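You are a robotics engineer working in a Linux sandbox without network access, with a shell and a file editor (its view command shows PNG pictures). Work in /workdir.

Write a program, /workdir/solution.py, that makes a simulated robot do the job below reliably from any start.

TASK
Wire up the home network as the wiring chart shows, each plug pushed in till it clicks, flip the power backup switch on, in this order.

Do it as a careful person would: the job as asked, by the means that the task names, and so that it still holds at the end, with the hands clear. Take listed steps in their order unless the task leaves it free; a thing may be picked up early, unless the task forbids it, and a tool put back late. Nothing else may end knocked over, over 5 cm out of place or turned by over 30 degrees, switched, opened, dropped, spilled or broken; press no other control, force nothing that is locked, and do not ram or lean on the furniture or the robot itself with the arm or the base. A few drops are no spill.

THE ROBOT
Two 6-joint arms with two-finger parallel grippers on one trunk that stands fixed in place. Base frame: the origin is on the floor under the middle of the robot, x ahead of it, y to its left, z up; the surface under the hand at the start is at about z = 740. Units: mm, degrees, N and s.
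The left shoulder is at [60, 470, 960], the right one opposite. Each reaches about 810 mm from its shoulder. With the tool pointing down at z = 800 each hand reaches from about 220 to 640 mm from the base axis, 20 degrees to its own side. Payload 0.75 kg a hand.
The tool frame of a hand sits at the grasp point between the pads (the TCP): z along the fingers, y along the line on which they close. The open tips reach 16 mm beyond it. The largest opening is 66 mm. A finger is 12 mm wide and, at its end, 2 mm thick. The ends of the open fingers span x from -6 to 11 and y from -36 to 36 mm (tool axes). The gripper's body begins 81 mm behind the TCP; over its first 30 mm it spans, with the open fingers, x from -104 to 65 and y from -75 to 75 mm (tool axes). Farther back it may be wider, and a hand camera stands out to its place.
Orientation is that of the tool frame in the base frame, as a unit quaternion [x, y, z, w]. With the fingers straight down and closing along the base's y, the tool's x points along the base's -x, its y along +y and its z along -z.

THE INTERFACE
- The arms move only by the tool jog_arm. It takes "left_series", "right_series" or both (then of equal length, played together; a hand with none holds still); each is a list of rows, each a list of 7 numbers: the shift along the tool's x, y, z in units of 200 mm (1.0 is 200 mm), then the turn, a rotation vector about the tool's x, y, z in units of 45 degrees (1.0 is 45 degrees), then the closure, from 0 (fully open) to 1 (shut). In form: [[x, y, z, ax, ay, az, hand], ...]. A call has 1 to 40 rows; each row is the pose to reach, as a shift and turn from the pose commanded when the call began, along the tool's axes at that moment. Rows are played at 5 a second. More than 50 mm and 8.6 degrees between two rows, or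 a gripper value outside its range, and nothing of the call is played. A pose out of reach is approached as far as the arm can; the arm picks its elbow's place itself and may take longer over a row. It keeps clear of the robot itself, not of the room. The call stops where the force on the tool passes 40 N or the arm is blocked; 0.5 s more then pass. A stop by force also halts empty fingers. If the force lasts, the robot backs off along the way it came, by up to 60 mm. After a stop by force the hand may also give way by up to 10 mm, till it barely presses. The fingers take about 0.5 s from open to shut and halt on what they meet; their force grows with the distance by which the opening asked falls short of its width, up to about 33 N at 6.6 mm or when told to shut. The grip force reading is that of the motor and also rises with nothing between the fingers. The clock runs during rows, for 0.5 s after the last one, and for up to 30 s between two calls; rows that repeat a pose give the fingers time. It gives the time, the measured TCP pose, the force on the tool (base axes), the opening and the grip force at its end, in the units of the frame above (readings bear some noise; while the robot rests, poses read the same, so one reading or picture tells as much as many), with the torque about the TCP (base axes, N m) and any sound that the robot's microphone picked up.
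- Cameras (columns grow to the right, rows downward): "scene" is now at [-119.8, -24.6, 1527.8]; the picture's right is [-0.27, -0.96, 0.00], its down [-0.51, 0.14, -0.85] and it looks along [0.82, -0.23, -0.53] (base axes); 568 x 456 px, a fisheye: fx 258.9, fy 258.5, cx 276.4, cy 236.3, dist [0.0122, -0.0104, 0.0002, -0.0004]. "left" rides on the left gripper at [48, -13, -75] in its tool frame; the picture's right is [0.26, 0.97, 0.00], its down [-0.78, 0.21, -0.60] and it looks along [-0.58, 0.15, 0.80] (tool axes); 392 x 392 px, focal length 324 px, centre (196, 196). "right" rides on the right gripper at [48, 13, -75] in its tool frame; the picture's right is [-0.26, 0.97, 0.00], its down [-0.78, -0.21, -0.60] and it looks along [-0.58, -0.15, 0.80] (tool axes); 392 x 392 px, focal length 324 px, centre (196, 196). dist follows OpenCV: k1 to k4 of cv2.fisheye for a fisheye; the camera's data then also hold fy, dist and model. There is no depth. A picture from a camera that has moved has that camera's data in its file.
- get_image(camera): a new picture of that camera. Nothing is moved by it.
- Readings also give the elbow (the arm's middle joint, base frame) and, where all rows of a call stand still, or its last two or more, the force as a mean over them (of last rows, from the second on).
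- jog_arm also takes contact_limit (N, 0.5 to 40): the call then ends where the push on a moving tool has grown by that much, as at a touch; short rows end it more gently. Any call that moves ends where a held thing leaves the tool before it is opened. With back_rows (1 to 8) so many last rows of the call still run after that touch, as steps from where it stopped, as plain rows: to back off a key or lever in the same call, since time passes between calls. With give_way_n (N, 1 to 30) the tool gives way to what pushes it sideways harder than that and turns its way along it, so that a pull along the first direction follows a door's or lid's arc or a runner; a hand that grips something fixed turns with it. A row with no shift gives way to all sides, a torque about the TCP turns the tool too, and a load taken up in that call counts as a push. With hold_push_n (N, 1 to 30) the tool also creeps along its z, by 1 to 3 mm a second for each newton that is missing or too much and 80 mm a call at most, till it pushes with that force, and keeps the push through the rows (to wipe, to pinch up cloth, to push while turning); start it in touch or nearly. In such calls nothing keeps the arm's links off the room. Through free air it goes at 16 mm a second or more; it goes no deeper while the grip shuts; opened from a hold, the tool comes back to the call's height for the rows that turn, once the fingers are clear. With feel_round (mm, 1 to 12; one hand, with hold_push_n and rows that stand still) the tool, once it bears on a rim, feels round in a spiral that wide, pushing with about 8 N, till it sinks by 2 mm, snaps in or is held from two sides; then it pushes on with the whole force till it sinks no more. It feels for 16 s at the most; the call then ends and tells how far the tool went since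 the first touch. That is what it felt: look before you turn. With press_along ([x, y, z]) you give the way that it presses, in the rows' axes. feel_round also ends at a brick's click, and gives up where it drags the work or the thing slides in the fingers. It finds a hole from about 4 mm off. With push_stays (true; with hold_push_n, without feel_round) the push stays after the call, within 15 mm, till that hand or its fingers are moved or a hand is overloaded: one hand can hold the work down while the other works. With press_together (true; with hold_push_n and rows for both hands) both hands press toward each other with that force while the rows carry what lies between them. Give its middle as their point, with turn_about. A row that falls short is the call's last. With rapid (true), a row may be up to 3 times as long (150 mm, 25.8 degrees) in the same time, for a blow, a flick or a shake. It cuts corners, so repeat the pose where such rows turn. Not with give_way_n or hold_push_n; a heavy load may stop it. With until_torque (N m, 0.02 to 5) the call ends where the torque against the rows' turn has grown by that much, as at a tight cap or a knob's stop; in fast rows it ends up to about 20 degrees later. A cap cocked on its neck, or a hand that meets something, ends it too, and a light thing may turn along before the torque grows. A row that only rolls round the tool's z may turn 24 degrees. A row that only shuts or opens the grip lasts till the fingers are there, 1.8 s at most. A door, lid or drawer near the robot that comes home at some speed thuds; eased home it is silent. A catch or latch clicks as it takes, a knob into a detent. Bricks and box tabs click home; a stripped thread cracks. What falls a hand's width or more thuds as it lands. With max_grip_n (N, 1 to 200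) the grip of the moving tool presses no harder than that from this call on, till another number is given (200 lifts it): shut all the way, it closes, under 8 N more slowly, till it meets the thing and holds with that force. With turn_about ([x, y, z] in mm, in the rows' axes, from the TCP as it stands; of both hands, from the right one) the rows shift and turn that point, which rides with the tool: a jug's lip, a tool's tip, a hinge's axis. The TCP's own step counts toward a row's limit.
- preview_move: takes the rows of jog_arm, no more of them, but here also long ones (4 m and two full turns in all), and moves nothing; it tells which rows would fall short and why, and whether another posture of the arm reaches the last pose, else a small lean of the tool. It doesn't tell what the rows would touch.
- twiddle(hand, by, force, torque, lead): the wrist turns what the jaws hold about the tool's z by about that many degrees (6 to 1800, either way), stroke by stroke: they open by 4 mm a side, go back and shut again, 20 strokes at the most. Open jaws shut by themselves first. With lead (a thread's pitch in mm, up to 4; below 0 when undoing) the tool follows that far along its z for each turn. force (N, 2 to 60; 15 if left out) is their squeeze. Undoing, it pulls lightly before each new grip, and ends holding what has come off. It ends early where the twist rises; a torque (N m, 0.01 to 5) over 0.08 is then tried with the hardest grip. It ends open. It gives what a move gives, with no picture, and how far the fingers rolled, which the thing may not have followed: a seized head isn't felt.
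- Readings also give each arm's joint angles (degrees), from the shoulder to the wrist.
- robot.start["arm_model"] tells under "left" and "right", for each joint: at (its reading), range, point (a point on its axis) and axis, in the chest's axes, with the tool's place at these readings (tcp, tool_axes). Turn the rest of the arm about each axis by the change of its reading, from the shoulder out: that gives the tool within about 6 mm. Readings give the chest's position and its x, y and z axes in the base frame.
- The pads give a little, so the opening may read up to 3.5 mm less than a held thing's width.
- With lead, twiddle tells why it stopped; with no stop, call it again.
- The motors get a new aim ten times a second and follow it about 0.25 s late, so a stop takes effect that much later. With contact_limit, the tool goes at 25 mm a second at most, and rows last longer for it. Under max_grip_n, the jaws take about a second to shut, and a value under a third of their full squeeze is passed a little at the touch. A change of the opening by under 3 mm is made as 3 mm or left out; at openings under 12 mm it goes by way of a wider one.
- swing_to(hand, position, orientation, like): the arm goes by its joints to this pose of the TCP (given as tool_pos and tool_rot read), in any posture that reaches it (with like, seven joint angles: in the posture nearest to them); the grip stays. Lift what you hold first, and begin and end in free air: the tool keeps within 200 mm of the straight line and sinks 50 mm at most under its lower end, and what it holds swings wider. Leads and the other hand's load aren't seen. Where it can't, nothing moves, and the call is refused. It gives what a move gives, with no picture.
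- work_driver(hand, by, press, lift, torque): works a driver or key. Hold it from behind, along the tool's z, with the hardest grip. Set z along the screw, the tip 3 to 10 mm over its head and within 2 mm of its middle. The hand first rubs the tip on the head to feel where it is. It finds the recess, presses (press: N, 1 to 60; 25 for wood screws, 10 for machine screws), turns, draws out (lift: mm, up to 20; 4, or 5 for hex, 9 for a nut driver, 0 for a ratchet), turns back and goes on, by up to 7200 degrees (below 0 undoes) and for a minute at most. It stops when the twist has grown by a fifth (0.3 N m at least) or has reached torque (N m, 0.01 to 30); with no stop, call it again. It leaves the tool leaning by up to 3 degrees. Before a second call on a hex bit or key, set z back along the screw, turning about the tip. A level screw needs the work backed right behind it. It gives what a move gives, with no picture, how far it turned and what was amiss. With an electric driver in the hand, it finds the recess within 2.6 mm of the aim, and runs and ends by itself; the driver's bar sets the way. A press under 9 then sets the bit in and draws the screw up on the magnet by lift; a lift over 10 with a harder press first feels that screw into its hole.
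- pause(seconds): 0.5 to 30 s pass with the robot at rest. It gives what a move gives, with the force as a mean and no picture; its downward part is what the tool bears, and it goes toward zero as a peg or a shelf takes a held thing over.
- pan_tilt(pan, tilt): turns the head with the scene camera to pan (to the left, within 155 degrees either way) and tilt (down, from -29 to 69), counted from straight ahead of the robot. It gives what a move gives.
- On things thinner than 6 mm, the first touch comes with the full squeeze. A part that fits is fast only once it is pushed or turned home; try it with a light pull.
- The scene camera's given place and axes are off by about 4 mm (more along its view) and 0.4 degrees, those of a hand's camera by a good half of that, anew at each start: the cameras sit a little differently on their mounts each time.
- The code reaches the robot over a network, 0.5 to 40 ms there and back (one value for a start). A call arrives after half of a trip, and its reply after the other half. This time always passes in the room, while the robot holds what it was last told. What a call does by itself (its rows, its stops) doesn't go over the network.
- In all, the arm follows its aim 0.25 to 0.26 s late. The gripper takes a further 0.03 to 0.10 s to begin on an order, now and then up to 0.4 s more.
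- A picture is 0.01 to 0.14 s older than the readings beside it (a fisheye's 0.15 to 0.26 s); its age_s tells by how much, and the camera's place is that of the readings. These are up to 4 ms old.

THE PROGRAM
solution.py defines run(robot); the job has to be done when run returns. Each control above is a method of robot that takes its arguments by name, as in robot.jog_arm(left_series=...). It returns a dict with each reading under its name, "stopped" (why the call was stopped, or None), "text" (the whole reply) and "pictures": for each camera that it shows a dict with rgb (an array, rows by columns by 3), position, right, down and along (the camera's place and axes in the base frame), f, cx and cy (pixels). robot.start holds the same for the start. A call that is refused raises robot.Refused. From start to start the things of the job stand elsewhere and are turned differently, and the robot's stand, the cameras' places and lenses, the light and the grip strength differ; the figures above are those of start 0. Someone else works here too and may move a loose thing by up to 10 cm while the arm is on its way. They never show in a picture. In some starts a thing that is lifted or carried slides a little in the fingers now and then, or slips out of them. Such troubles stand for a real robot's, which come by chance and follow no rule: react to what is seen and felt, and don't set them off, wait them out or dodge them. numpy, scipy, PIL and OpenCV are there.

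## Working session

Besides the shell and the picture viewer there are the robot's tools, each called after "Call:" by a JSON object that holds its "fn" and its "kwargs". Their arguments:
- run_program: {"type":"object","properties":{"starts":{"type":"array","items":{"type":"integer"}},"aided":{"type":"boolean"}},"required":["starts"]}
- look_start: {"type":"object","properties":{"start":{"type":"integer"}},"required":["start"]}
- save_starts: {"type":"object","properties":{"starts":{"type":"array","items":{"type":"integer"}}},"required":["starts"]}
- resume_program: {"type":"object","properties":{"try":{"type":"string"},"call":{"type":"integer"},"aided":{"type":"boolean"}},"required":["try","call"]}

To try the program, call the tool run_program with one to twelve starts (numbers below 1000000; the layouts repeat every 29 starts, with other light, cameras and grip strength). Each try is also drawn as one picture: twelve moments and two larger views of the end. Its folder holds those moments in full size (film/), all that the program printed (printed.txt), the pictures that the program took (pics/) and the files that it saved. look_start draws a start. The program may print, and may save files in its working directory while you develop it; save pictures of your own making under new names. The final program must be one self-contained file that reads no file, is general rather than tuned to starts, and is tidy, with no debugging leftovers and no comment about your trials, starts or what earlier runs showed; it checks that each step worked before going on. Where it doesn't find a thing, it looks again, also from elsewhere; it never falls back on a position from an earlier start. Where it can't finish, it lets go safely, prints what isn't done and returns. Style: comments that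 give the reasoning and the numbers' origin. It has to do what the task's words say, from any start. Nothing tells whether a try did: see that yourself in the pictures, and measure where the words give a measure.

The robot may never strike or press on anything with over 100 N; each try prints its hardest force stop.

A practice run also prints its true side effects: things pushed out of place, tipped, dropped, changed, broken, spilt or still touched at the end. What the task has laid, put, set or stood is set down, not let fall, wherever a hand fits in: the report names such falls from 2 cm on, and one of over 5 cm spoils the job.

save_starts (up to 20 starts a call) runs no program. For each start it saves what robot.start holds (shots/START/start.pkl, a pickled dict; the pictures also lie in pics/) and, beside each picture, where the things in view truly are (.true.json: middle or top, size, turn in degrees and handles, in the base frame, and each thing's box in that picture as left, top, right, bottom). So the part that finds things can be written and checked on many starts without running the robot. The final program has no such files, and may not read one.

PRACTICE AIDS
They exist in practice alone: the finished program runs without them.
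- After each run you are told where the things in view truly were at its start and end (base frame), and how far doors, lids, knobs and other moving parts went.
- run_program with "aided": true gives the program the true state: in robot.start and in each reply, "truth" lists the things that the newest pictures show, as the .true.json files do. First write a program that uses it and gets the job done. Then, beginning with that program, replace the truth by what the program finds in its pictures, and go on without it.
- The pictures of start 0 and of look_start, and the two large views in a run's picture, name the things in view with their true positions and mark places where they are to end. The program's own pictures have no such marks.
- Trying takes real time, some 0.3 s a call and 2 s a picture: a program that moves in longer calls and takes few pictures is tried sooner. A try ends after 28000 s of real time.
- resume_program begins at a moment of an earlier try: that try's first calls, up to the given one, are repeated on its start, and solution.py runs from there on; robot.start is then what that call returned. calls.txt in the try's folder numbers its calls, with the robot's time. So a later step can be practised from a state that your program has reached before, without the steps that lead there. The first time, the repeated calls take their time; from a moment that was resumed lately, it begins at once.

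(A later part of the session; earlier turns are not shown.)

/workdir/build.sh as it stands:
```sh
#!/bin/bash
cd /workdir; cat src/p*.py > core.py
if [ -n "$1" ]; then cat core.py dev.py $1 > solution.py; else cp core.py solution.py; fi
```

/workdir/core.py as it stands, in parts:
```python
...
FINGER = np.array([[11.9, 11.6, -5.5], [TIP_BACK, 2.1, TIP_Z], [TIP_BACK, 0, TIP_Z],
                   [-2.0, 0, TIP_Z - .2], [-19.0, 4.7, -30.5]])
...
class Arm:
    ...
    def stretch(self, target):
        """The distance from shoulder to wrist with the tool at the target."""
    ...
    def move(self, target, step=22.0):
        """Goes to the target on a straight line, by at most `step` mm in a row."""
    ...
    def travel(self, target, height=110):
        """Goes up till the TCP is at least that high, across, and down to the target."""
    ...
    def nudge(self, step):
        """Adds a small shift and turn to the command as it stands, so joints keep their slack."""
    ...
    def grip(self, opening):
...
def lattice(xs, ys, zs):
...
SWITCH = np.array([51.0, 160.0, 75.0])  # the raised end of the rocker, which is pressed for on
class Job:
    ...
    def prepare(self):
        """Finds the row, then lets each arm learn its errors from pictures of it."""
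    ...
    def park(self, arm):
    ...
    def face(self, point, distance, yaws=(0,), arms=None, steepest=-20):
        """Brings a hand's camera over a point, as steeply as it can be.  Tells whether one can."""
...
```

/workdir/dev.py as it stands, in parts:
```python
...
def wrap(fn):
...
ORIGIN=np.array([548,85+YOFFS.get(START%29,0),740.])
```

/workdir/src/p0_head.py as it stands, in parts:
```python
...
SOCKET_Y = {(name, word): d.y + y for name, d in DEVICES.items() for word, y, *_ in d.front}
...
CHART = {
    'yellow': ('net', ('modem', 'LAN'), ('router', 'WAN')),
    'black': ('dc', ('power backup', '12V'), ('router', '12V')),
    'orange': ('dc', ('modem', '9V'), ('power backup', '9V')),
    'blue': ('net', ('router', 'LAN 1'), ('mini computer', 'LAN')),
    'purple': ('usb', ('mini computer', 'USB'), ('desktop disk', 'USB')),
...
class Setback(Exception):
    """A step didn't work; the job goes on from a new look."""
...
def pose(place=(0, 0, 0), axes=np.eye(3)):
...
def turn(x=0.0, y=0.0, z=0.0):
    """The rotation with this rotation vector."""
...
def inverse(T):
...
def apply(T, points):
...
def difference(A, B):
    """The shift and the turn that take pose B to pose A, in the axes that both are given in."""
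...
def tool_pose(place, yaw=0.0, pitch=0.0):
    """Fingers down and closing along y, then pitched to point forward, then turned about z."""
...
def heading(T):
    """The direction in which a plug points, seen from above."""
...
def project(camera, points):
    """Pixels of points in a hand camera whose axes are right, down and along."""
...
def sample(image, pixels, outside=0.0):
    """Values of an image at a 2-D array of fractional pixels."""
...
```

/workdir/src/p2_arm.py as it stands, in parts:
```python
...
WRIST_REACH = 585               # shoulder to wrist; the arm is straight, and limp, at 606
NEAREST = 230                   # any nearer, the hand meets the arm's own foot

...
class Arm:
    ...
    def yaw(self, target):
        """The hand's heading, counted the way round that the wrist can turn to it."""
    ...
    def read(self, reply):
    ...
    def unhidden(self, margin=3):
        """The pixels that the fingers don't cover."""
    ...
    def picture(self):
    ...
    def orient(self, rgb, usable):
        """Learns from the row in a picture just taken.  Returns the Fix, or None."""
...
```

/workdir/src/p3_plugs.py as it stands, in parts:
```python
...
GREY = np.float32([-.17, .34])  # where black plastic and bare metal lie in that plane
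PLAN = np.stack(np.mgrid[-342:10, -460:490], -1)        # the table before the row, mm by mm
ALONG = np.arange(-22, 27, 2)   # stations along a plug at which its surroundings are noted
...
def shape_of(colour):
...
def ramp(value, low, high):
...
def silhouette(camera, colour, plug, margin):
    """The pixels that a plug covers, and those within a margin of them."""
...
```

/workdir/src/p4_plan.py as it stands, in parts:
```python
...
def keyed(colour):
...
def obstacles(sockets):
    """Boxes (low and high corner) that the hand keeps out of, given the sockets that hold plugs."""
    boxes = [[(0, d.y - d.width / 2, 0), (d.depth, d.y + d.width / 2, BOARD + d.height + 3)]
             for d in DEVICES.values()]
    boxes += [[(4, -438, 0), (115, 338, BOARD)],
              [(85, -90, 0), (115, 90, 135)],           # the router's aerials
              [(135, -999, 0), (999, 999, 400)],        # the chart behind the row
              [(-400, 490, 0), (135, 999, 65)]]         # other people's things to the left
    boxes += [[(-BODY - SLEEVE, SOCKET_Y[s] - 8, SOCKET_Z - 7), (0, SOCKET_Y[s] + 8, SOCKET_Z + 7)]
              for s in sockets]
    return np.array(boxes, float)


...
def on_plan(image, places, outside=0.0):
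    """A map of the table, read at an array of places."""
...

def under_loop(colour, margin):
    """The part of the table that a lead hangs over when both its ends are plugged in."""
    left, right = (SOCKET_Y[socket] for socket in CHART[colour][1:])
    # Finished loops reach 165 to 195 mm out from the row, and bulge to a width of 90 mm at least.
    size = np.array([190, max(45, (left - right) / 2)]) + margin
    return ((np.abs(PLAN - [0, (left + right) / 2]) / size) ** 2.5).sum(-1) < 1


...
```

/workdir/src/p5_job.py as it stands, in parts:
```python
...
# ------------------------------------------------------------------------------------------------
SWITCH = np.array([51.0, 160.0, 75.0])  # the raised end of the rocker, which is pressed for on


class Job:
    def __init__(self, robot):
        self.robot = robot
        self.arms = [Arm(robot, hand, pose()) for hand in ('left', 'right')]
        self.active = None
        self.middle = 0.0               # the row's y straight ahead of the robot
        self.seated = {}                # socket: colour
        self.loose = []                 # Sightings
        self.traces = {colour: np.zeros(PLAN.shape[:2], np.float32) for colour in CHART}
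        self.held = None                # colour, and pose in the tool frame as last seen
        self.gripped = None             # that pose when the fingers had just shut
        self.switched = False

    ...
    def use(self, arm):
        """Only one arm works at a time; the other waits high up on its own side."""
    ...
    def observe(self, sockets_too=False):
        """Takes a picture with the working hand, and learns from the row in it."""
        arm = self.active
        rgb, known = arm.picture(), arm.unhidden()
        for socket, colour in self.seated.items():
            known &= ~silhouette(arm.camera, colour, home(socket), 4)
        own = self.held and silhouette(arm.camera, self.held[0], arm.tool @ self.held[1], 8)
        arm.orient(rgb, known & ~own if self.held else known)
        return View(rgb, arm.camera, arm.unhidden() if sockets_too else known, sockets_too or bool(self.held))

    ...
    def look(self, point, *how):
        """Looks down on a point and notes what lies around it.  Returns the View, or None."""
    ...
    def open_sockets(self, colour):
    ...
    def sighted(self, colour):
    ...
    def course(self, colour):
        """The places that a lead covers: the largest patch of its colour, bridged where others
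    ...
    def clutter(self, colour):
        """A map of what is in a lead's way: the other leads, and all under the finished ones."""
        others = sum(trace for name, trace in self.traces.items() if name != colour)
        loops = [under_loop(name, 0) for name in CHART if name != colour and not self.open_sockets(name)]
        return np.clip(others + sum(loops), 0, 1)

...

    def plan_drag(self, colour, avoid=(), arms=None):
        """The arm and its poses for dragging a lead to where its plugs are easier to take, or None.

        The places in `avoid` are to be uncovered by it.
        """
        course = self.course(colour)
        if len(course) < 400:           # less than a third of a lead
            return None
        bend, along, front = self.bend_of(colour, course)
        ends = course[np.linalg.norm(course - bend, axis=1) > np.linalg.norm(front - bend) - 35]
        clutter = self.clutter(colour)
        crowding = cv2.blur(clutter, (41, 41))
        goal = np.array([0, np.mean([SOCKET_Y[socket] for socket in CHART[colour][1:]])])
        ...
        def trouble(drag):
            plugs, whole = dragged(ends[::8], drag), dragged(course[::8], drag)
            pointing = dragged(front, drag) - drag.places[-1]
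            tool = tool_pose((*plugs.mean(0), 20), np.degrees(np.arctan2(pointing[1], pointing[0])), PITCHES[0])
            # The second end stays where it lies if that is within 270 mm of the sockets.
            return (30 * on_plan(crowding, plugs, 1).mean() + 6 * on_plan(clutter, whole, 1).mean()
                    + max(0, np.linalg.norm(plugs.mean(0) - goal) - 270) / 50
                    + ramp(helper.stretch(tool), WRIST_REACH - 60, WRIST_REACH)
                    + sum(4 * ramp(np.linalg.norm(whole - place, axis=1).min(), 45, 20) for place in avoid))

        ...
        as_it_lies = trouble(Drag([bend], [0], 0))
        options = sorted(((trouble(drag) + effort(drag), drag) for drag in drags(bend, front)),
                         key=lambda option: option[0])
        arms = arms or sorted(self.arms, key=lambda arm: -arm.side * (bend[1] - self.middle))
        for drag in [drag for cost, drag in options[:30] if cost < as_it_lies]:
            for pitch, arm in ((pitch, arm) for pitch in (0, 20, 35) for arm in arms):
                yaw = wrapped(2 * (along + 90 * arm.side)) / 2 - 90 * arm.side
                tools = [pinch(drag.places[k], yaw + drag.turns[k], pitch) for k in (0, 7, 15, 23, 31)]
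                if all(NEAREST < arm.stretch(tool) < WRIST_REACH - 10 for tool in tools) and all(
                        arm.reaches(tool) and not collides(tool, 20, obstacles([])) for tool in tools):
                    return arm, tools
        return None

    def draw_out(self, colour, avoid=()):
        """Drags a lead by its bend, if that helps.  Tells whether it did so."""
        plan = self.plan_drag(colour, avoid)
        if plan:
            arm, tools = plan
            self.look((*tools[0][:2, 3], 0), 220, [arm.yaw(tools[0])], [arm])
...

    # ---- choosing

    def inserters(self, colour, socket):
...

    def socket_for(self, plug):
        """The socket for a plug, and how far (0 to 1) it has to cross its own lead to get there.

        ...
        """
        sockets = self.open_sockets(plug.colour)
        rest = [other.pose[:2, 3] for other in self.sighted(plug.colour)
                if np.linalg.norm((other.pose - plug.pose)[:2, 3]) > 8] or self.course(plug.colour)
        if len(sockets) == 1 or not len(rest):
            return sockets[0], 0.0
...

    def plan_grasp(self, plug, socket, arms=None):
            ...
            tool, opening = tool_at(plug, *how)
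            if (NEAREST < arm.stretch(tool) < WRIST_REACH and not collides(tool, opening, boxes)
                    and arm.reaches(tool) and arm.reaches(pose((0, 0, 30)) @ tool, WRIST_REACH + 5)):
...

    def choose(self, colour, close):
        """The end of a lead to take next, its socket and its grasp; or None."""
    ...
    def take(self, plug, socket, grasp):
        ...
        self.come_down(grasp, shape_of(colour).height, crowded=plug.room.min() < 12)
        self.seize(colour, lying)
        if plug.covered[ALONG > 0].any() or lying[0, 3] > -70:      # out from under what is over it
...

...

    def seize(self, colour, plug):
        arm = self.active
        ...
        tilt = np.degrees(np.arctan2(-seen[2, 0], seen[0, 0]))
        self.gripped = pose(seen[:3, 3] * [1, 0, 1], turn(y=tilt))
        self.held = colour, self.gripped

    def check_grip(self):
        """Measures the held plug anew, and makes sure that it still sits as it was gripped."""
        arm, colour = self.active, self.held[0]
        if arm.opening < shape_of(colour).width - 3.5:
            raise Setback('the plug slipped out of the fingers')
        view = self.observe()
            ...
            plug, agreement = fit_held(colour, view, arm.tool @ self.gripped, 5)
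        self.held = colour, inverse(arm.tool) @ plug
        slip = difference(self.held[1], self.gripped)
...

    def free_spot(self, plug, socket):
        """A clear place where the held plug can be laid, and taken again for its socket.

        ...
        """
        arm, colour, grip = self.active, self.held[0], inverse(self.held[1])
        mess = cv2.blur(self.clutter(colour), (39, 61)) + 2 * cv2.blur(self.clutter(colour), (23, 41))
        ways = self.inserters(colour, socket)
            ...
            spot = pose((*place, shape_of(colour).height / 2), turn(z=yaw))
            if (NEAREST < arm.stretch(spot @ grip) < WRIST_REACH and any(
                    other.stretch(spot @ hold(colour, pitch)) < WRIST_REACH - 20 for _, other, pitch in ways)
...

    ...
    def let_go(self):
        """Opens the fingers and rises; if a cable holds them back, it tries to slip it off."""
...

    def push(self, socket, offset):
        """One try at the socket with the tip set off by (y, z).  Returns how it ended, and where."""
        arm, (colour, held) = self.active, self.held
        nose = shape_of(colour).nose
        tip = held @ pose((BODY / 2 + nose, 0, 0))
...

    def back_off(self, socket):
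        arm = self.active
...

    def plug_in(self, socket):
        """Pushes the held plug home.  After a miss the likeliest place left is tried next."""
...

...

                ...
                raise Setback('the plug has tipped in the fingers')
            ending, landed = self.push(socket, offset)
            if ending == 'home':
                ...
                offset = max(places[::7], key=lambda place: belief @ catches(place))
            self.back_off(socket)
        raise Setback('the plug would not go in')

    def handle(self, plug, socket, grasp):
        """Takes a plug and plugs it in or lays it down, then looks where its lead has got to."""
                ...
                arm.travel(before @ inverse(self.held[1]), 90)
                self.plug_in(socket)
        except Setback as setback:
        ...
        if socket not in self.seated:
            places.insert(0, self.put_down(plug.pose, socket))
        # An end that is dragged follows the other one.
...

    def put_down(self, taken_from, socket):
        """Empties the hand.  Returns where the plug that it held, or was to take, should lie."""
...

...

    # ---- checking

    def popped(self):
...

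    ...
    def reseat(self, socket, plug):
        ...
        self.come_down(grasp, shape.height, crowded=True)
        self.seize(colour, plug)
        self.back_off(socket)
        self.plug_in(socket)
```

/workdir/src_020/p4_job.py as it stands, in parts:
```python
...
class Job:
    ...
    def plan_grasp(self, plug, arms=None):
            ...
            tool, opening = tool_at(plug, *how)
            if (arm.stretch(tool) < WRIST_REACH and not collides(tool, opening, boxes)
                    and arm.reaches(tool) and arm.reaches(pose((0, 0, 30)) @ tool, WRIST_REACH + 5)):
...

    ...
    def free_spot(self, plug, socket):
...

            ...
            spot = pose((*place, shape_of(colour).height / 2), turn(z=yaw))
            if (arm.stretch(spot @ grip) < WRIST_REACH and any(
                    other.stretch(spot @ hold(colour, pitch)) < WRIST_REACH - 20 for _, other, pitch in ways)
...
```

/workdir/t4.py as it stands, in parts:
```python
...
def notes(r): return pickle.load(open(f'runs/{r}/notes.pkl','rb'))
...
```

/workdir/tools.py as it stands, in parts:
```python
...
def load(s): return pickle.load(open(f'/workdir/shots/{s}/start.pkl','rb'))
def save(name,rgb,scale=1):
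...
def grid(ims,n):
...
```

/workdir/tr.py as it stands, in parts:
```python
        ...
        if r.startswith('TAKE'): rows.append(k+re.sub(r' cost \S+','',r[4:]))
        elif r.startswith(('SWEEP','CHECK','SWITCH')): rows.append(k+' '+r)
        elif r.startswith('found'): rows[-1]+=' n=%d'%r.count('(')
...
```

```bash
cd /workdir; cat > j2.py <<'E'
class Dev(Job):
    def observe(s,*a,**k):
        v=Job.observe(s,*a,**k);a=s.active;r=s.robot.log[-1][2]
        s.robot.notes.append(dict(call=len(s.robot.log)-1,tag=sys._getframe(1).f_code.co_name,hand=a.hand,rgb=r['pictures'][a.hand]['rgb'],camera=a.camera,tool=a.tool,mount=a.mount,free=v.known,opening=a.opening,truth=r.get('truth'),origin=ORIGIN,held=s.held,seated=dict(s.seated)))
        return v
import sys
def main(robot):
    j=Dev(robot);j.prepare();arm=j.active
    def pics():
        for d,yaws,st in ((150,[0],0),(150,[-70],10),(140,[0],30)):
            print(j.face(np.array([58,160,72.]),d,yaws,[arm],st),end=' ');j.observe()
    pics()
    tool=tool_pose((0,0,0),0,25);tool=pose(SWITCH-apply(tool,FINGER[2]))@tool
    arm.travel(pose((0,0,25))@tool);j.observe();arm.grip(0);j.observe()
    arm.move(pose((0,0,8))@tool,step=6)
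    for z in (5,3): arm.nudge(difference(pose((0,0,z))@tool,arm.tool))
    for k in range(12):
        d=difference(tool,arm.tool)*.5;d[2]=-1
        arm.nudge(d);r=robot.log[-1][2]
        print(k,difference(arm.tool,tool)[:3].round(1),r['left_force'],r.get('heard') or '',r['stopped'] or '')
        if arm.heard: break
    arm.move(pose((0,0,30))@arm.tool,step=8);arm.grip(66);pics()
    # how near can a vertical hand come
    arm.travel(tool_pose((-230,j.middle+470,30)))
    for x in (-260,-290,-310,-330):
        T=tool_pose((x,j.middle+470,30),-90,0)
        try: arm.move(T);print(x,round(arm.stretch(T)),difference(arm.tool,T).round(),robot.log[-1][2]['text'][-150:] if 'short' in robot.log[-1][2]['text'] else '')
        except Setback as e: print(x,round(arm.stretch(T)),e);break
    j.park(arm)
run=wrap(main)
E
./build.sh j2.py
```

```text
(no output)
```

Call:
{"fn": "run_program", "kwargs": {"starts": [2,11], "aided": true}}

```text
start 2: the program ran to its end; ended at 115 s after 78 calls; force stops 0; side effects: spares gun was pushed out of place; picture: runs/021_start2/film.png
truly, at the start (base frame, mm): yellow network lead middle [334.0, 132.0, 743.0]; yellow network plug middle [469.0, 127.0, 746.0], turned -106.0 degrees; yellow network plug middle [452.0, 67.0, 746.0], turned -106.0 degrees; orange power lead middle [413.0, 3.0, 743.0]; orange power plug middle [511.0, 14.0, 746.0], turned -102.0 degrees; orange power plug middle [499.0, -47.0, 746.0], turned -102.0 degrees; black power lead middle [419.0, 359.0, 743.0]; black power plug middle [517.0, 369.0, 746.0], turned -103.0 degrees; black power plug middle [504.0, 309.0, 746.0], turned -103.0 degrees; blue network lead middle [324.0, -277.0, 743.0]; blue network plug middle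 [430.0, -245.0, 746.0], turned -90.0 degrees; blue network plug middle [430.0, -307.0, 746.0], turned -90.0 degrees; purple usb lead middle [404.0, -394.0, 743.0]; purple usb plug middle [495.0, -335.0, 745.0], turned -74.0 degrees; purple usb plug middle [513.0, -395.0, 745.0], turned -74.0 degrees; green audio lead middle [387.0, -126.0, 743.0]
truly, at the end (base frame, mm): yellow network lead middle [334.0, 132.0, 743.0]; orange power lead middle [413.0, 3.0, 743.0]; black power lead middle [355.0, 314.0, 743.0]; blue network lead middle [324.0, -277.0, 743.0]; blue network plug middle [430.0, -245.0, 746.0], turned -90.0 degrees; blue network plug middle [430.0, -307.0, 746.0], turned -90.0 degrees; purple usb lead middle [404.0, -394.0, 743.0]; purple usb plug middle [495.0, -335.0, 745.0], turned -74.0 degrees; purple usb plug middle [513.0, -395.0, 745.0], turned -74.0 degrees; green audio lead middle [387.0, -126.0, 743.0]; power backup switch middle [606.0, 145.0, 811.0], turned to 11.0 degrees (shut -11.0, open 11.0); blue tape gun middle [349.0, 413.0, 769.0], turned -38.0 degrees; memory module middle [400.0, -715.0, 769.0], turned -90.0 degrees; memory module middle [444.0, -715.0, 769.0], turned -90.0 degrees; network card middle [484.0, -712.0, 778.0], turned -90.0 degrees; brown carton back bottom flap middle [289.0, 765.0, 751.0], turned to 0.0 degrees (shut 90.0, open 0.0)
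truly, parts that move: power backup switch turns from -11 (shut) to 11 (open) degrees: -11 at the start, -11 to 11 on the way, 11 at the end; brown carton back bottom flap turns from 90 (shut) to 0 (open) degrees: 0 at the start, 0 to 0 on the way, 0 at the end; brown carton back wall turns from 90 (shut) to 0 (open) degrees: 178 at the start, 178 to 178 on the way, 178 at the end; brown carton back top flap turns from 90 (shut) to 0 (open) degrees: 0 at the start, 0 to 0 on the way, 0 at the end
True True False 0 [1.8 0.2 2.9] [2.1, -1.9, 1.9]  
1 [-0.2  0.4 -0.7] [2.9, -4.4, 3.4] click 
True True False -260 223 [ 4.  1.  2.  0. -0.  1.] 
-290 193 [ 3.  1.  1. -0. -1. -1.] 
-310 173 [ 9.  1.  1. -0. -0. -1.] l's z of: [40.0, -220.0]
chest position: [0.0, 0.2, 960.0]
chest axes: [[1.0, 0.0, 0.0], [0.0, 1.0, 0.0], [0.0, 0.0, 1.0]]
head pan, tilt: [0.0, 48.1]
-330 153 the left hand fell short of its aim

start 11: the program ran to its end; ended at 115 s after 78 calls; force stops 0; side effects: none; picture: runs/021_start11/film.png
truly, at the start (base frame, mm): yellow network lead middle [316.0, 356.0, 743.0]; yellow network plug middle [451.0, 356.0, 746.0], turned -101.0 degrees; yellow network plug middle [437.0, 296.0, 746.0], turned -104.0 degrees; orange power lead middle [328.0, 133.0, 747.0]; orange power plug middle [355.0, 235.0, 746.0], turned -32.0 degrees; orange power plug middle [427.0, 169.0, 746.0], turned -53.0 degrees; black power lead middle [428.0, 418.0, 743.0]; black power plug middle [500.0, 486.0, 746.0], turned -65.0 degrees; black power plug middle [527.0, 430.0, 746.0], turned -65.0 degrees; blue network lead middle [333.0, -9.0, 743.0]; blue network plug middle [444.0, -4.0, 746.0], turned -104.0 degrees; blue network plug middle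 [429.0, -65.0, 746.0], turned -104.0 degrees; purple usb lead middle [412.0, -163.0, 743.0]; purple usb plug middle [519.0, -144.0, 745.0], turned -97.0 degrees; purple usb plug middle [512.0, -206.0, 745.0], turned -97.0 degrees; green audio lead middle [327.0, 136.0, 743.0]
truly, at the end (base frame, mm): yellow network lead middle [316.0, 356.0, 743.0]; yellow network plug middle [451.0, 356.0, 746.0], turned -101.0 degrees; yellow network plug middle [437.0, 296.0, 746.0], turned -104.0 degrees; orange power lead middle [328.0, 133.0, 747.0]; black power lead middle [428.0, 418.0, 743.0]; blue network lead middle [333.0, -9.0, 743.0]; purple usb lead middle [412.0, -163.0, 743.0]; green audio lead middle [327.0, 136.0, 743.0]; power backup switch middle [606.0, 345.0, 811.0], turned to 11.0 degrees (shut -11.0, open 11.0); memory module middle [400.0, -515.0, 769.0], turned -90.0 degrees; memory module middle [444.0, -515.0, 769.0], turned -90.0 degrees; network card middle [484.0, -512.0, 778.0], turned -90.0 degrees; graphics card middle [540.0, -514.0, 782.0], turned -90.0 degrees; slotted foam holder middle [518.0, -515.0, 754.0], turned -90.0 degrees; disk drive middle [588.0, -515.0, 786.0], turned -90.0 degrees; disk drive middle [634.0, -515.0, 786.0], turned -90.0 degrees
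truly, parts that move: power backup switch turns from -11 (shut) to 11 (open) degrees: -11 at the start, -11 to 11 on the way, 11 at the end
True True False 0 [0.8 0.9 1.9] [1.7, 0.0, 5.3]  
1 [-1.2 -0.3 -1.2] [-3.6, 1.2, 2.1] click 
True True False -260 220 [ 1. -0.  0. -0. -1. -0.] 
-290 190 [ 1.  0.  1. -0. -0.  0.] 
-310 170 [11.  0.  1. -0.  0.  0.] 's z of: [20.0, -170.0]
chest position: [0.0, -0.1, 960.1]
chest axes: [[1.0, 0.0, 0.0], [0.0, 1.0, 0.0], [0.0, 0.0, 1.0]]
head pan, tilt: [0.0, 48.0]
-330 151 the left hand fell short of its aim
```

```bash
cd /workdir; python - <<'E'
from t4 import *
import json
for s in (0,2,11):
    for t in json.load(open(f'shots/{s}/pics/000_scene.true.json')) if 0 else []: pass
N=notes('021_start2');L=pickle.load(open('runs/021_start2/log.pkl','rb'))
seen=set()
for n,k,r in L:
    for t in r.get('truth') or []:
        if ('gun' in t['name'] or 'switch' in t['name']) and t['name'] not in seen: seen.add(t['name']);print(t)
ims=[]
for s in (2,11):
  for n in notes(f'021_start{s}'):
    c=C.project(n['camera'],[58,160,72]).round().astype(int);r=50
    im=np.pad(n['rgb'],((200,200),(200,200),(0,0)))[c[1]+200-r:c[1]+200+r,c[0]+200-r:c[0]+200+r]
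    ims.append(cv2.resize(im,None,fx=1.9,fy=1.9,interpolation=cv2.INTER_CUBIC))
save('a',grid(ims,8))
E
```

```text
{'name': 'power backup switch', 'centre': [606.0, 145.0, 811.0], 'handles': [[607.0, 145.0, 815.0]], 'moves': 'turns', 'axis': [0.0, -1.0, 0.0], 'pivot': [606.0, 145.0, 811.0], 'now': -11.0, 'shut_open': [-11.0, 11.0]}
{'name': 'blue tape gun', 'centre': [412.0, 514.0, 769.0], 'size': [307.0, 125.0, 58.0], 'yaw': 10.0, 'tilt': 0, 'foot_top_z': [740.0, 798.0], 'handles': [[323.0, 481.0, 769.0]]}
```

View /workdir/v/a.png

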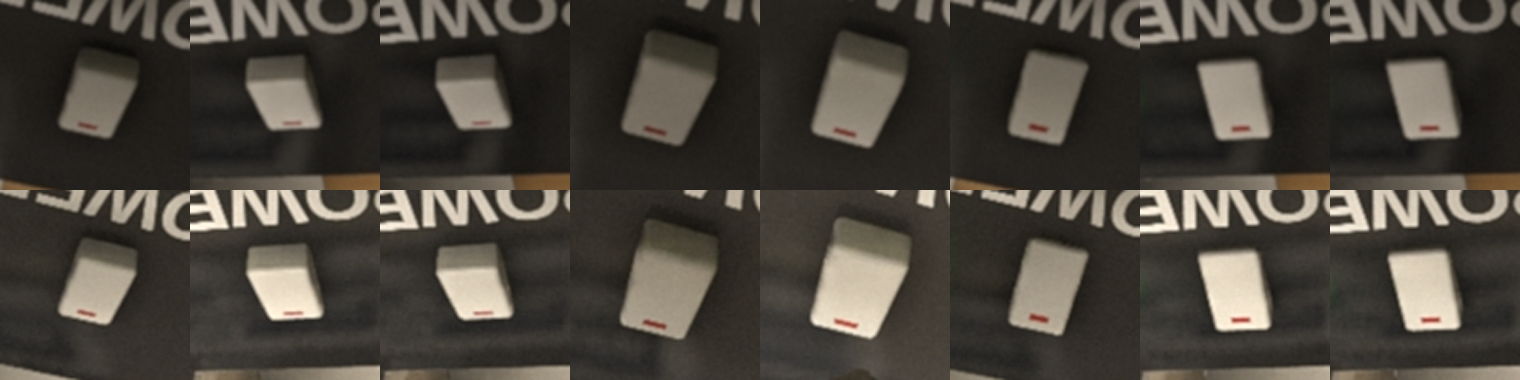

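```bash
cd /workdir; python - <<'E'
from t4 import *
for s in (2,11):
  out=[]
  for n in notes(f'021_start{s}'):
    P=C.lattice(np.arange(56,76,.25),np.arange(154,166.1,.25),[75]).reshape(80,-1,3)
    im=C.sample(n['rgb'].astype(np.float32),C.project(n['camera'],P))+8
    red=np.log(im[...,0]/im[...,1]);red-=np.median(red);w=np.clip(red-.5*red.max(),0,None)
    x=(w*P[...,0]).sum()/w.sum();e=n['camera'][:3,3]
    out.append((round(x,1),round((x-e[0])/(e[2]-75),2),round(float(red.max()),2)))
  print(out)
E
```

```text
[(np.float64(65.2), np.float64(0.91), 0.31), (np.float64(64.8), np.float64(1.31), 0.15), (np.float64(64.7), np.float64(1.31), 0.17), (np.float64(65.1), np.float64(0.96), 0.39), (np.float64(65.2), np.float64(0.95), 0.43), (np.float64(66.4), np.float64(0.92), 0.58), (np.float64(67.2), np.float64(1.33), 0.46), (np.float64(67.0), np.float64(1.33), 0.47)]
[(np.float64(65.2), np.float64(0.94), 0.36), (np.float64(65.2), np.float64(1.27), 0.22), (np.float64(65.0), np.float64(1.27), 0.21), (np.float64(65.2), np.float64(0.99), 0.58), (np.float64(65.1), np.float64(0.98), 0.55), (np.float64(66.2), np.float64(0.91), 0.73), (np.float64(67.6), np.float64(1.3), 0.65), (np.float64(67.5), np.float64(1.3), 0.66)]
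```

```bash
cd /workdir; python - <<'E'
def rep(s,a,b,n=1):
    assert s.count(a)>=1,a
    return s.replace(a,b)
p='src/p2_arm.py';s=open(p).read()
s=rep(s,"NEAREST = 230                   # any nearer, the hand meets the arm's own foot","NEAREST = 200                   # from 175 on, the hand meets the arm's own foot")
open(p,'w').write(s)
p='src/p3_plugs.py';s=open(p).read()
s=rep(s,'np.mgrid[-342:10, -460:490]','np.mgrid[-342:10, -455:465]')
open(p,'w').write(s)
p='src/p4_plan.py';s=open(p).read()
s=rep(s,'[(-400, 490, 0), (135, 999, 65)]','[(-400, 465, 0), (135, 999, 65)]')
s=rep(s,'def under_loop(','''def widened(mask, by):
    return cv2.distanceTransform(np.uint8(mask < .5), cv2.DIST_L2, 3) <= by


def under_loop(''')
s=rep(s,'def under_loop(colour, margin):','def under_loop(colour):')
s=rep(s,"size = np.array([190, max(45, (left - right) / 2)]) + margin","size = (190, max(45, (left - right) / 2))")
open(p,'w').write(s)

p='src/p5_job.py';s=open(p).read()
s=rep(s,'''SWITCH = np.array([51.0, 160.0, 75.0])  # the raised end of the rocker, which is pressed for on
''','''# The rocker switch, by triangulation: its near end, which is pressed for on, and the red mark on
# its far end when it is off and when it is on.
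ROCKER, MARK_OFF, MARK_ON = np.array([(51, 160, 75), (66, 160, 74.2), (64, 160, 77.5)])
# A plug in the fingers: its pose in the tool frame, as last seen and when the fingers had just
# shut; the socket that it is meant for; and its pose where it was taken.
Held = namedtuple('Held', 'colour pose gripped socket origin')
''')
s=rep(s,'''        self.held = None                # colour, and pose in the tool frame as last seen
        self.gripped = None             # that pose when the fingers had just shut
''','''        self.held = None
''')
s=rep(s,"under_loop(name, 0)","under_loop(name)")
s=rep(s,"own = self.held and silhouette(arm.camera, self.held[0], arm.tool @ self.held[1], 8)","own = self.held and silhouette(arm.camera, self.held.colour, arm.tool @ self.held.pose, 8)")
s=rep(s,'''    def plan_drag(self, colour, avoid=(), arms=None):''','''    def plan_drag(self, colour, avoid, arms=None):''')
s=rep(s,'''        The places in `avoid` are to be uncovered by it.
''','''        It has to get off the places that are marked in the map `avoid`.
''')
s=rep(s,'''                    + sum(4 * ramp(np.linalg.norm(whole - place, axis=1).min(), 45, 20) for place in avoid))''','''                    + min(5, on_plan(avoid, whole).sum()))''')
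s=rep(s,"def draw_out(self, colour, avoid=()):","def draw_out(self, colour, avoid):")
s=rep(s,"if all(NEAREST < arm.stretch(tool) < WRIST_REACH - 10 for tool in tools) and all(","if all(arm.stretch(tool) < WRIST_REACH - 10 for tool in tools) and all(")
s=rep(s,"if (NEAREST < arm.stretch(tool) < WRIST_REACH and not","if (arm.stretch(tool) < WRIST_REACH and not")
s=rep(s,"if (NEAREST < arm.stretch(spot @ grip) < WRIST_REACH and any(","if (arm.stretch(spot @ grip) < WRIST_REACH and any(")
s=rep(s,'''    # ---- choosing
''','''    def make_room(self, colour, tries):
        """Drags a lead into the open, or another one off its plugs.  Tells whether it did."""
        plugs = cv2.blur(self.traces[colour], (11, 11)) > .6    # a cable fills 0.4 of that square
        jobs = [] if keyed(colour) else [(colour, np.zeros_like(plugs))]
        jobs += [(other, widened(plugs, 25)) for other in CHART
                 if other != colour and (self.traces[other] * widened(plugs, 9)).sum() > 25]
        for name, avoid in jobs:
            if len(self.open_sockets(name)) == 2 and tries[name] < 2:
                tries[name] += 1
                if self.draw_out(name, avoid):
                    return True
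        return False

    # ---- choosing
''')
s=rep(s,'''        sockets = self.open_sockets(plug.colour)
        rest = [other.pose[:2, 3] for other in self.sighted(plug.colour)
                if np.linalg.norm((other.pose - plug.pose)[:2, 3]) > 8] or self.course(plug.colour)
''','''        sockets = self.open_sockets(plug.colour)
        rest = [other.pose[:2, 3] for other in self.sighted(plug.colour)
                if other is not plug] or self.course(plug.colour)
''')
s=rep(s,"self.seize(colour, lying)","self.seize(colour, lying, socket)")
s=rep(s,"def seize(self, colour, plug):","def seize(self, colour, plug, socket):")
s=rep(s,"self.seize(colour, plug)\n","self.seize(colour, plug, socket)\n")
s=rep(s,'''        self.gripped = pose(seen[:3, 3] * [1, 0, 1], turn(y=tilt))
        self.held = colour, self.gripped
''','''        gripped = pose(seen[:3, 3] * [1, 0, 1], turn(y=tilt))
        self.held = Held(colour, gripped, gripped, socket, plug)
''')
s=rep(s,'''        arm, colour = self.active, self.held[0]
        if arm.opening < shape_of(colour).width - 3.5:
            raise''','''        arm, colour, gripped = self.active, self.held.colour, self.held.gripped
        if not self.holding():
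            raise''')
s=rep(s,"self.gripped","gripped")
s=rep(s,'''    def check_grip(self):''','''    def holding(self):
        return self.held and self.active.opening > shape_of(self.held.colour).width - 3.5

    def check_grip(self):''')
s=rep(s,"self.held = colour, inverse(arm.tool) @ plug","self.held = self.held._replace(pose=inverse(arm.tool) @ plug)")
s=rep(s,"def free_spot(self, plug, socket):","def free_spot(self):")
s=rep(s,"arm, colour, grip = self.active, self.held[0], inverse(self.held[1])\n","arm, (colour, held, _, socket, plug) = self.active, self.held\n        grip = inverse(held)\n")
s=rep(s,"arm, (colour, held) = self.active, self.held\n","arm, (colour, held, _, socket, _) = self.active, self.held\n")
s=rep(s,"def push(self, socket, offset):","def push(self, offset):").replace("self.push(socket, offset)","self.push(offset)")
s=rep(s,"def back_off(self, socket):","def back_off(self):").replace("self.back_off(socket)","self.back_off()")
s=rep(s,"def plug_in(self, socket):","def plug_in(self):").replace("self.plug_in(socket)","self.plug_in()")
s=rep(s,'''        arm, colour = self.active, self.held[0]
        places = lattice''','''        arm, colour, socket = self.active, self.held.colour, self.held.socket
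        places = lattice''')
s=s.replace("self.held[0]","self.held.colour").replace("self.held[1]","self.held.pose")
s=rep(s,"places.insert(0, self.put_down(plug.pose, socket))","places[:0] = self.put_down() + [plug.pose[:2, 3]]")
a=s.index('    def put_down(');b=s.index('    # ---- checking')
s=s[:a]+'''    def put_down(self):
        """Empties the working hand and lifts it.  Returns the place of a plug that it let go."""
        arm = self.active
        if self.holding():
            spot = self.free_spot()
            self.lay_down(spot)
            return [spot[:2, 3]]
        places = [arm.tool[:2, 3]] if self.held else []
        if self.held or arm.tool[2, 3] < 60:
            self.let_go()
        return places

    def wire(self, colour):
        """Works on one lead till both its ends are in, or till it seems no use."""
        sweeps, drags_tried, close = 0, Counter(), None
        for _ in range(20):
            if not self.open_sockets(colour) or sweeps > 4 or self.popped():
                return
            if self.make_room(colour, drags_tried):
                continue
            choice = self.choose(colour, close)
            if choice is None:
                self.sweep(colour, sweeps)
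                sweeps += 1
            elif choice[0].view is close:
                self.handle(*choice)
            else:                       # things move, so a plug is taken only after a close look
                plug, _, grasp = choice
                close = self.look(plug.pose[:3, 3], 190, [heading(plug.pose)], [grasp.arm])
                self.loose = [other for other in self.loose if other is not plug]

'''+s[b:]
s+='''
    def wire_all(self):
        """Wires lead after lead.  The sockets are inspected at the end, and after any pop."""
        self.survey()
        tries, inspected = Counter(), False
        for _ in range(40):
            todo = [colour for colour in CHART if self.open_sockets(colour) and tries[colour] < 3]
            try:
                if self.popped() or not (todo or inspected):
                    self.inspect()
                    inspected = True
                elif todo:
                    tries[todo[0]] += 1
                    inspected = False
                    self.wire(todo[0])
                else:
                    return
            except Setback as setback:
                print(f'Setback: {setback}')
                self.put_down()

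    # ---- the switch

    def switch_is_on(self):
        """Tells by the red mark, which rises by 3 mm; seen from a low angle that shifts it."""
        arm = self.active
        if not self.face(MARK_ON, 170, [0], [arm], 20):
            raise Setback('the switch can\\'t be looked at')
        rgb = arm.picture()
        arm.orient(rgb, arm.unhidden())
        pixels = project(arm.camera, lattice(np.arange(58, 74, .25), np.arange(154, 166, .25), [75]))
        colours = sample(rgb.astype(np.float32), pixels[None])[0] + 8
        red = np.log(colours[:, 0] / colours[:, 1])
        weight = np.clip(red - (np.median(red) + red.max()) / 2, 0, None) + 1e-9
        off, on = np.linalg.norm(project(arm.camera, [MARK_OFF, MARK_ON]) - weight @ pixels / weight.sum(), axis=1)
        return on < off

    def flip_switch(self):
        """Presses the rocker's near end down with the shut fingertips, mm by mm, till it clicks."""
        arm = self.arms[0]
        self.use(arm)
        # Pitched like this, the tips touch with one corner and the hand stays off the chart.
        tool = tool_pose((0, 0, 0), 0, 25)
        tool = pose(ROCKER - apply(tool, FINGER[2])) @ tool
        self.switch_is_on()             # its picture lets the arm learn this posture
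        for _ in range(3):
            arm.travel(pose((0, 0, 25)) @ tool)
            arm.grip(0)
            arm.move(pose((0, 0, 9)) @ tool, step=6)
            arm.nudge(difference(pose((0, 0, 6)) @ tool, arm.tool))
            clicks = arm.heard.count('click')
            for _ in range(12):         # 6 mm of way, then at most 15 N on the arm's spring
                step = difference(tool, arm.tool) / 2
                if not arm.nudge(np.r_[step[:2], -1, step[3:]]) or arm.heard.count('click') > clicks:
                    break
            arm.move(pose((0, 0, 30)) @ arm.tool, step=8)
            self.switched = self.switch_is_on()
            if self.switched:
                return

    def withdraw(self):
        """Lays down whatever is held and takes the working hand away from the table."""
        if self.active:
            self.put_down()
            self.park(self.active)


def run(robot):
    job = Job(robot)
    try:
        job.prepare()
        job.wire_all()
        if len(job.seated) == 2 * len(CHART):   # the power comes on only when all is wired
            job.flip_switch()
    except Setback as setback:
        print(f'Stopped: {setback}')
    try:
        job.withdraw()
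    except Setback as setback:
        print(f'The hand could not be withdrawn: {setback}')
    undone = [f'{colour} lead to {device} {label}' for colour in CHART
              for device, label in job.open_sockets(colour)] + ['power backup switch'] * (not job.switched)
    print('Not done: ' + ', '.join(undone) if undone else 'All leads are plugged in and the switch is on.')
'''
open(p,'w').write(s)
E
cat > j1.py <<'E'
import sys
def ypr(P): return Rotation.from_matrix(P[:3,:3]).as_euler('ZYX',degrees=True).round().astype(int)
Base=Job
class Job(Base):
    def __init__(s,r): Base.__init__(s,r);s.out=open('trace.txt','w')
    def say(s,*a): print(f"[{len(s.robot.log)-1}]",*a,file=s.out,flush=True)
    def err(s,col,P):
        r=[r for n,k,r in s.robot.log if n=='get_image'][-1];c=apply(P,((shape_of(col).nose-10)/2,0,0))
        T=[t for t in r.get('truth',[]) if t['name'].startswith(col) and t['name'].endswith('plug') and np.linalg.norm(t['centre']-ORIGIN-c)<25]
        if not T: return None
        t=min(T,key=lambda t:np.linalg.norm(t['centre']-ORIGIN-c));return np.r_[turn(z=-heading(P))@(c-(t['centre']-ORIGIN)),ypr(P)[1]-(90-t['tilt'])].round(1)
    def observe(s,*a,**k):
        v=Base.observe(s,*a,**k);a=s.active;r=s.robot.log[-1][2]
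        s.robot.notes.append(dict(call=len(s.robot.log)-1,tag=sys._getframe(1).f_code.co_name,hand=a.hand,rgb=r['pictures'][a.hand]['rgb'],camera=a.camera,tool=a.tool,mount=a.mount,free=v.known,opening=a.opening,truth=r.get('truth'),origin=ORIGIN,held=s.held and tuple(s.held),seated=dict(s.seated)))
        return v
    def plan_grasp(s,plug,k,arms=None):
        g=Base.plan_grasp(s,plug,k,arms)
        if arms: s.say('  lies',ypr(plug.pose),'err',s.err(plug.colour,plug.pose),g and (g.socket,round(g.opening)))
        return g
    def found(s): s.say('  found',[(p.colour[:3],*p.pose[:2,3].round().astype(int).tolist()) for p in s.loose])
    def survey(s): s.say('SWEEP 0');Base.survey(s);s.found()
    def sweep(s,col,c): s.say('SWEEP',col,c);Base.sweep(s,col,c);s.found()
    def draw_out(s,col,avoid):
        s.plan=None;n=len(s.robot.log)
        try: r=Base.draw_out(s,col,avoid)
        except Setback as e: s.say('DRAG',col,'SETBACK',e);raise
        if r: s.say(f'DRAG {col} from call {n}',s.plan[0].hand,'off' if avoid.any() else '',[(*T[:2,3].round().astype(int).tolist(),round(s.plan[0].yaw(T))) for T in (s.plan[1][0],s.plan[1][1],s.plan[1][-1])],'->',[(*p.pose[:2,3].round().astype(int).tolist(),round(heading(p.pose))) for p in s.sighted(col)])
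        return r
    def plan_drag(s,*a): s.plan=Base.plan_drag(s,*a);return s.plan
    def take(s,plug,k,g):
        s.say('TAKE',plug.colour,plug.pose[:2,3].round(),f'yaw {heading(plug.pose):.0f} cost {g.cost:.1f} x{s.socket_for(plug)[1]:.1f} {g.arm.hand} p{np.degrees(np.arccos(-g.tool[2,2])):.0f}',g.socket and SOCKET_Y[g.socket],'room',plug.room.min(1),'cov',plug.covered.sum(),'end',3-len(s.open_sockets(plug.colour)))
        try: return Base.take(s,plug,k,g)
        except Setback as e: s.say('  SETBACK',e);raise
    def check_grip(s):
        try: Base.check_grip(s)
        finally:
            if s.holding(): s.say(f'  held w{s.active.opening:.1f} d',difference(inverse(s.held.gripped)@s.held[1],pose())[[0,1,2,4,5]].round(1),'err',s.err(s.held[0],s.active.tool@s.held[1]))
    def plug_in(s):
        try: return Base.plug_in(s)
        except Setback as e: s.say('  SETBACK',e);raise
    def push(s,*a):
        a0=s.active;P=a0.press;log=[]
        def press(t,sl,f,p): log.append((f[0],ypr(t@s.held[1])[1]));return P(t,sl,f,p)
        a0.press=press
        try: r=Base.push(s,*a)
        finally: del a0.press
        s.say('  push',r[0],a[0],r[1] if r[1] is None else r[1].round(1),f"x {(s.active.tool@s.held[1])[0,3]+14:.1f}",*( [f'F{max(log)[0]:.0f}',f'tilt{log[-1][1]}'] if log else []));return r
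    def lay_down(s,spot):
        s.say('  lay',spot[:2,3],round(heading(spot)));return Base.lay_down(s,spot)
    def inspect(s):
        global fit_seated
        F=fit_seated;log=[]
        def f(c,v,p):
            r=F(c,v,p);log.append(f'{c[:2]}{r[0][0,3]+14:.1f}/{r[1]:.2f}');return r
        fit_seated=f;pop=s.popped()
        try: Base.inspect(s)
        finally: fit_seated=F;s.say('CHECK','pop' if pop else '',*log,len(s.seated))
    def switch_is_on(s):
        r=Base.switch_is_on(s);s.say('SWITCH',r,s.active.heard[-20:]);return r
run=wrap(run)
E
sed -i "s/('SWEEP','CHECK','SWITCH')/('SWEEP','CHECK','SWITCH','DRAG')/" tr.py
./build.sh j1.py; python -c "import solution"
```

```text
(no output)
```

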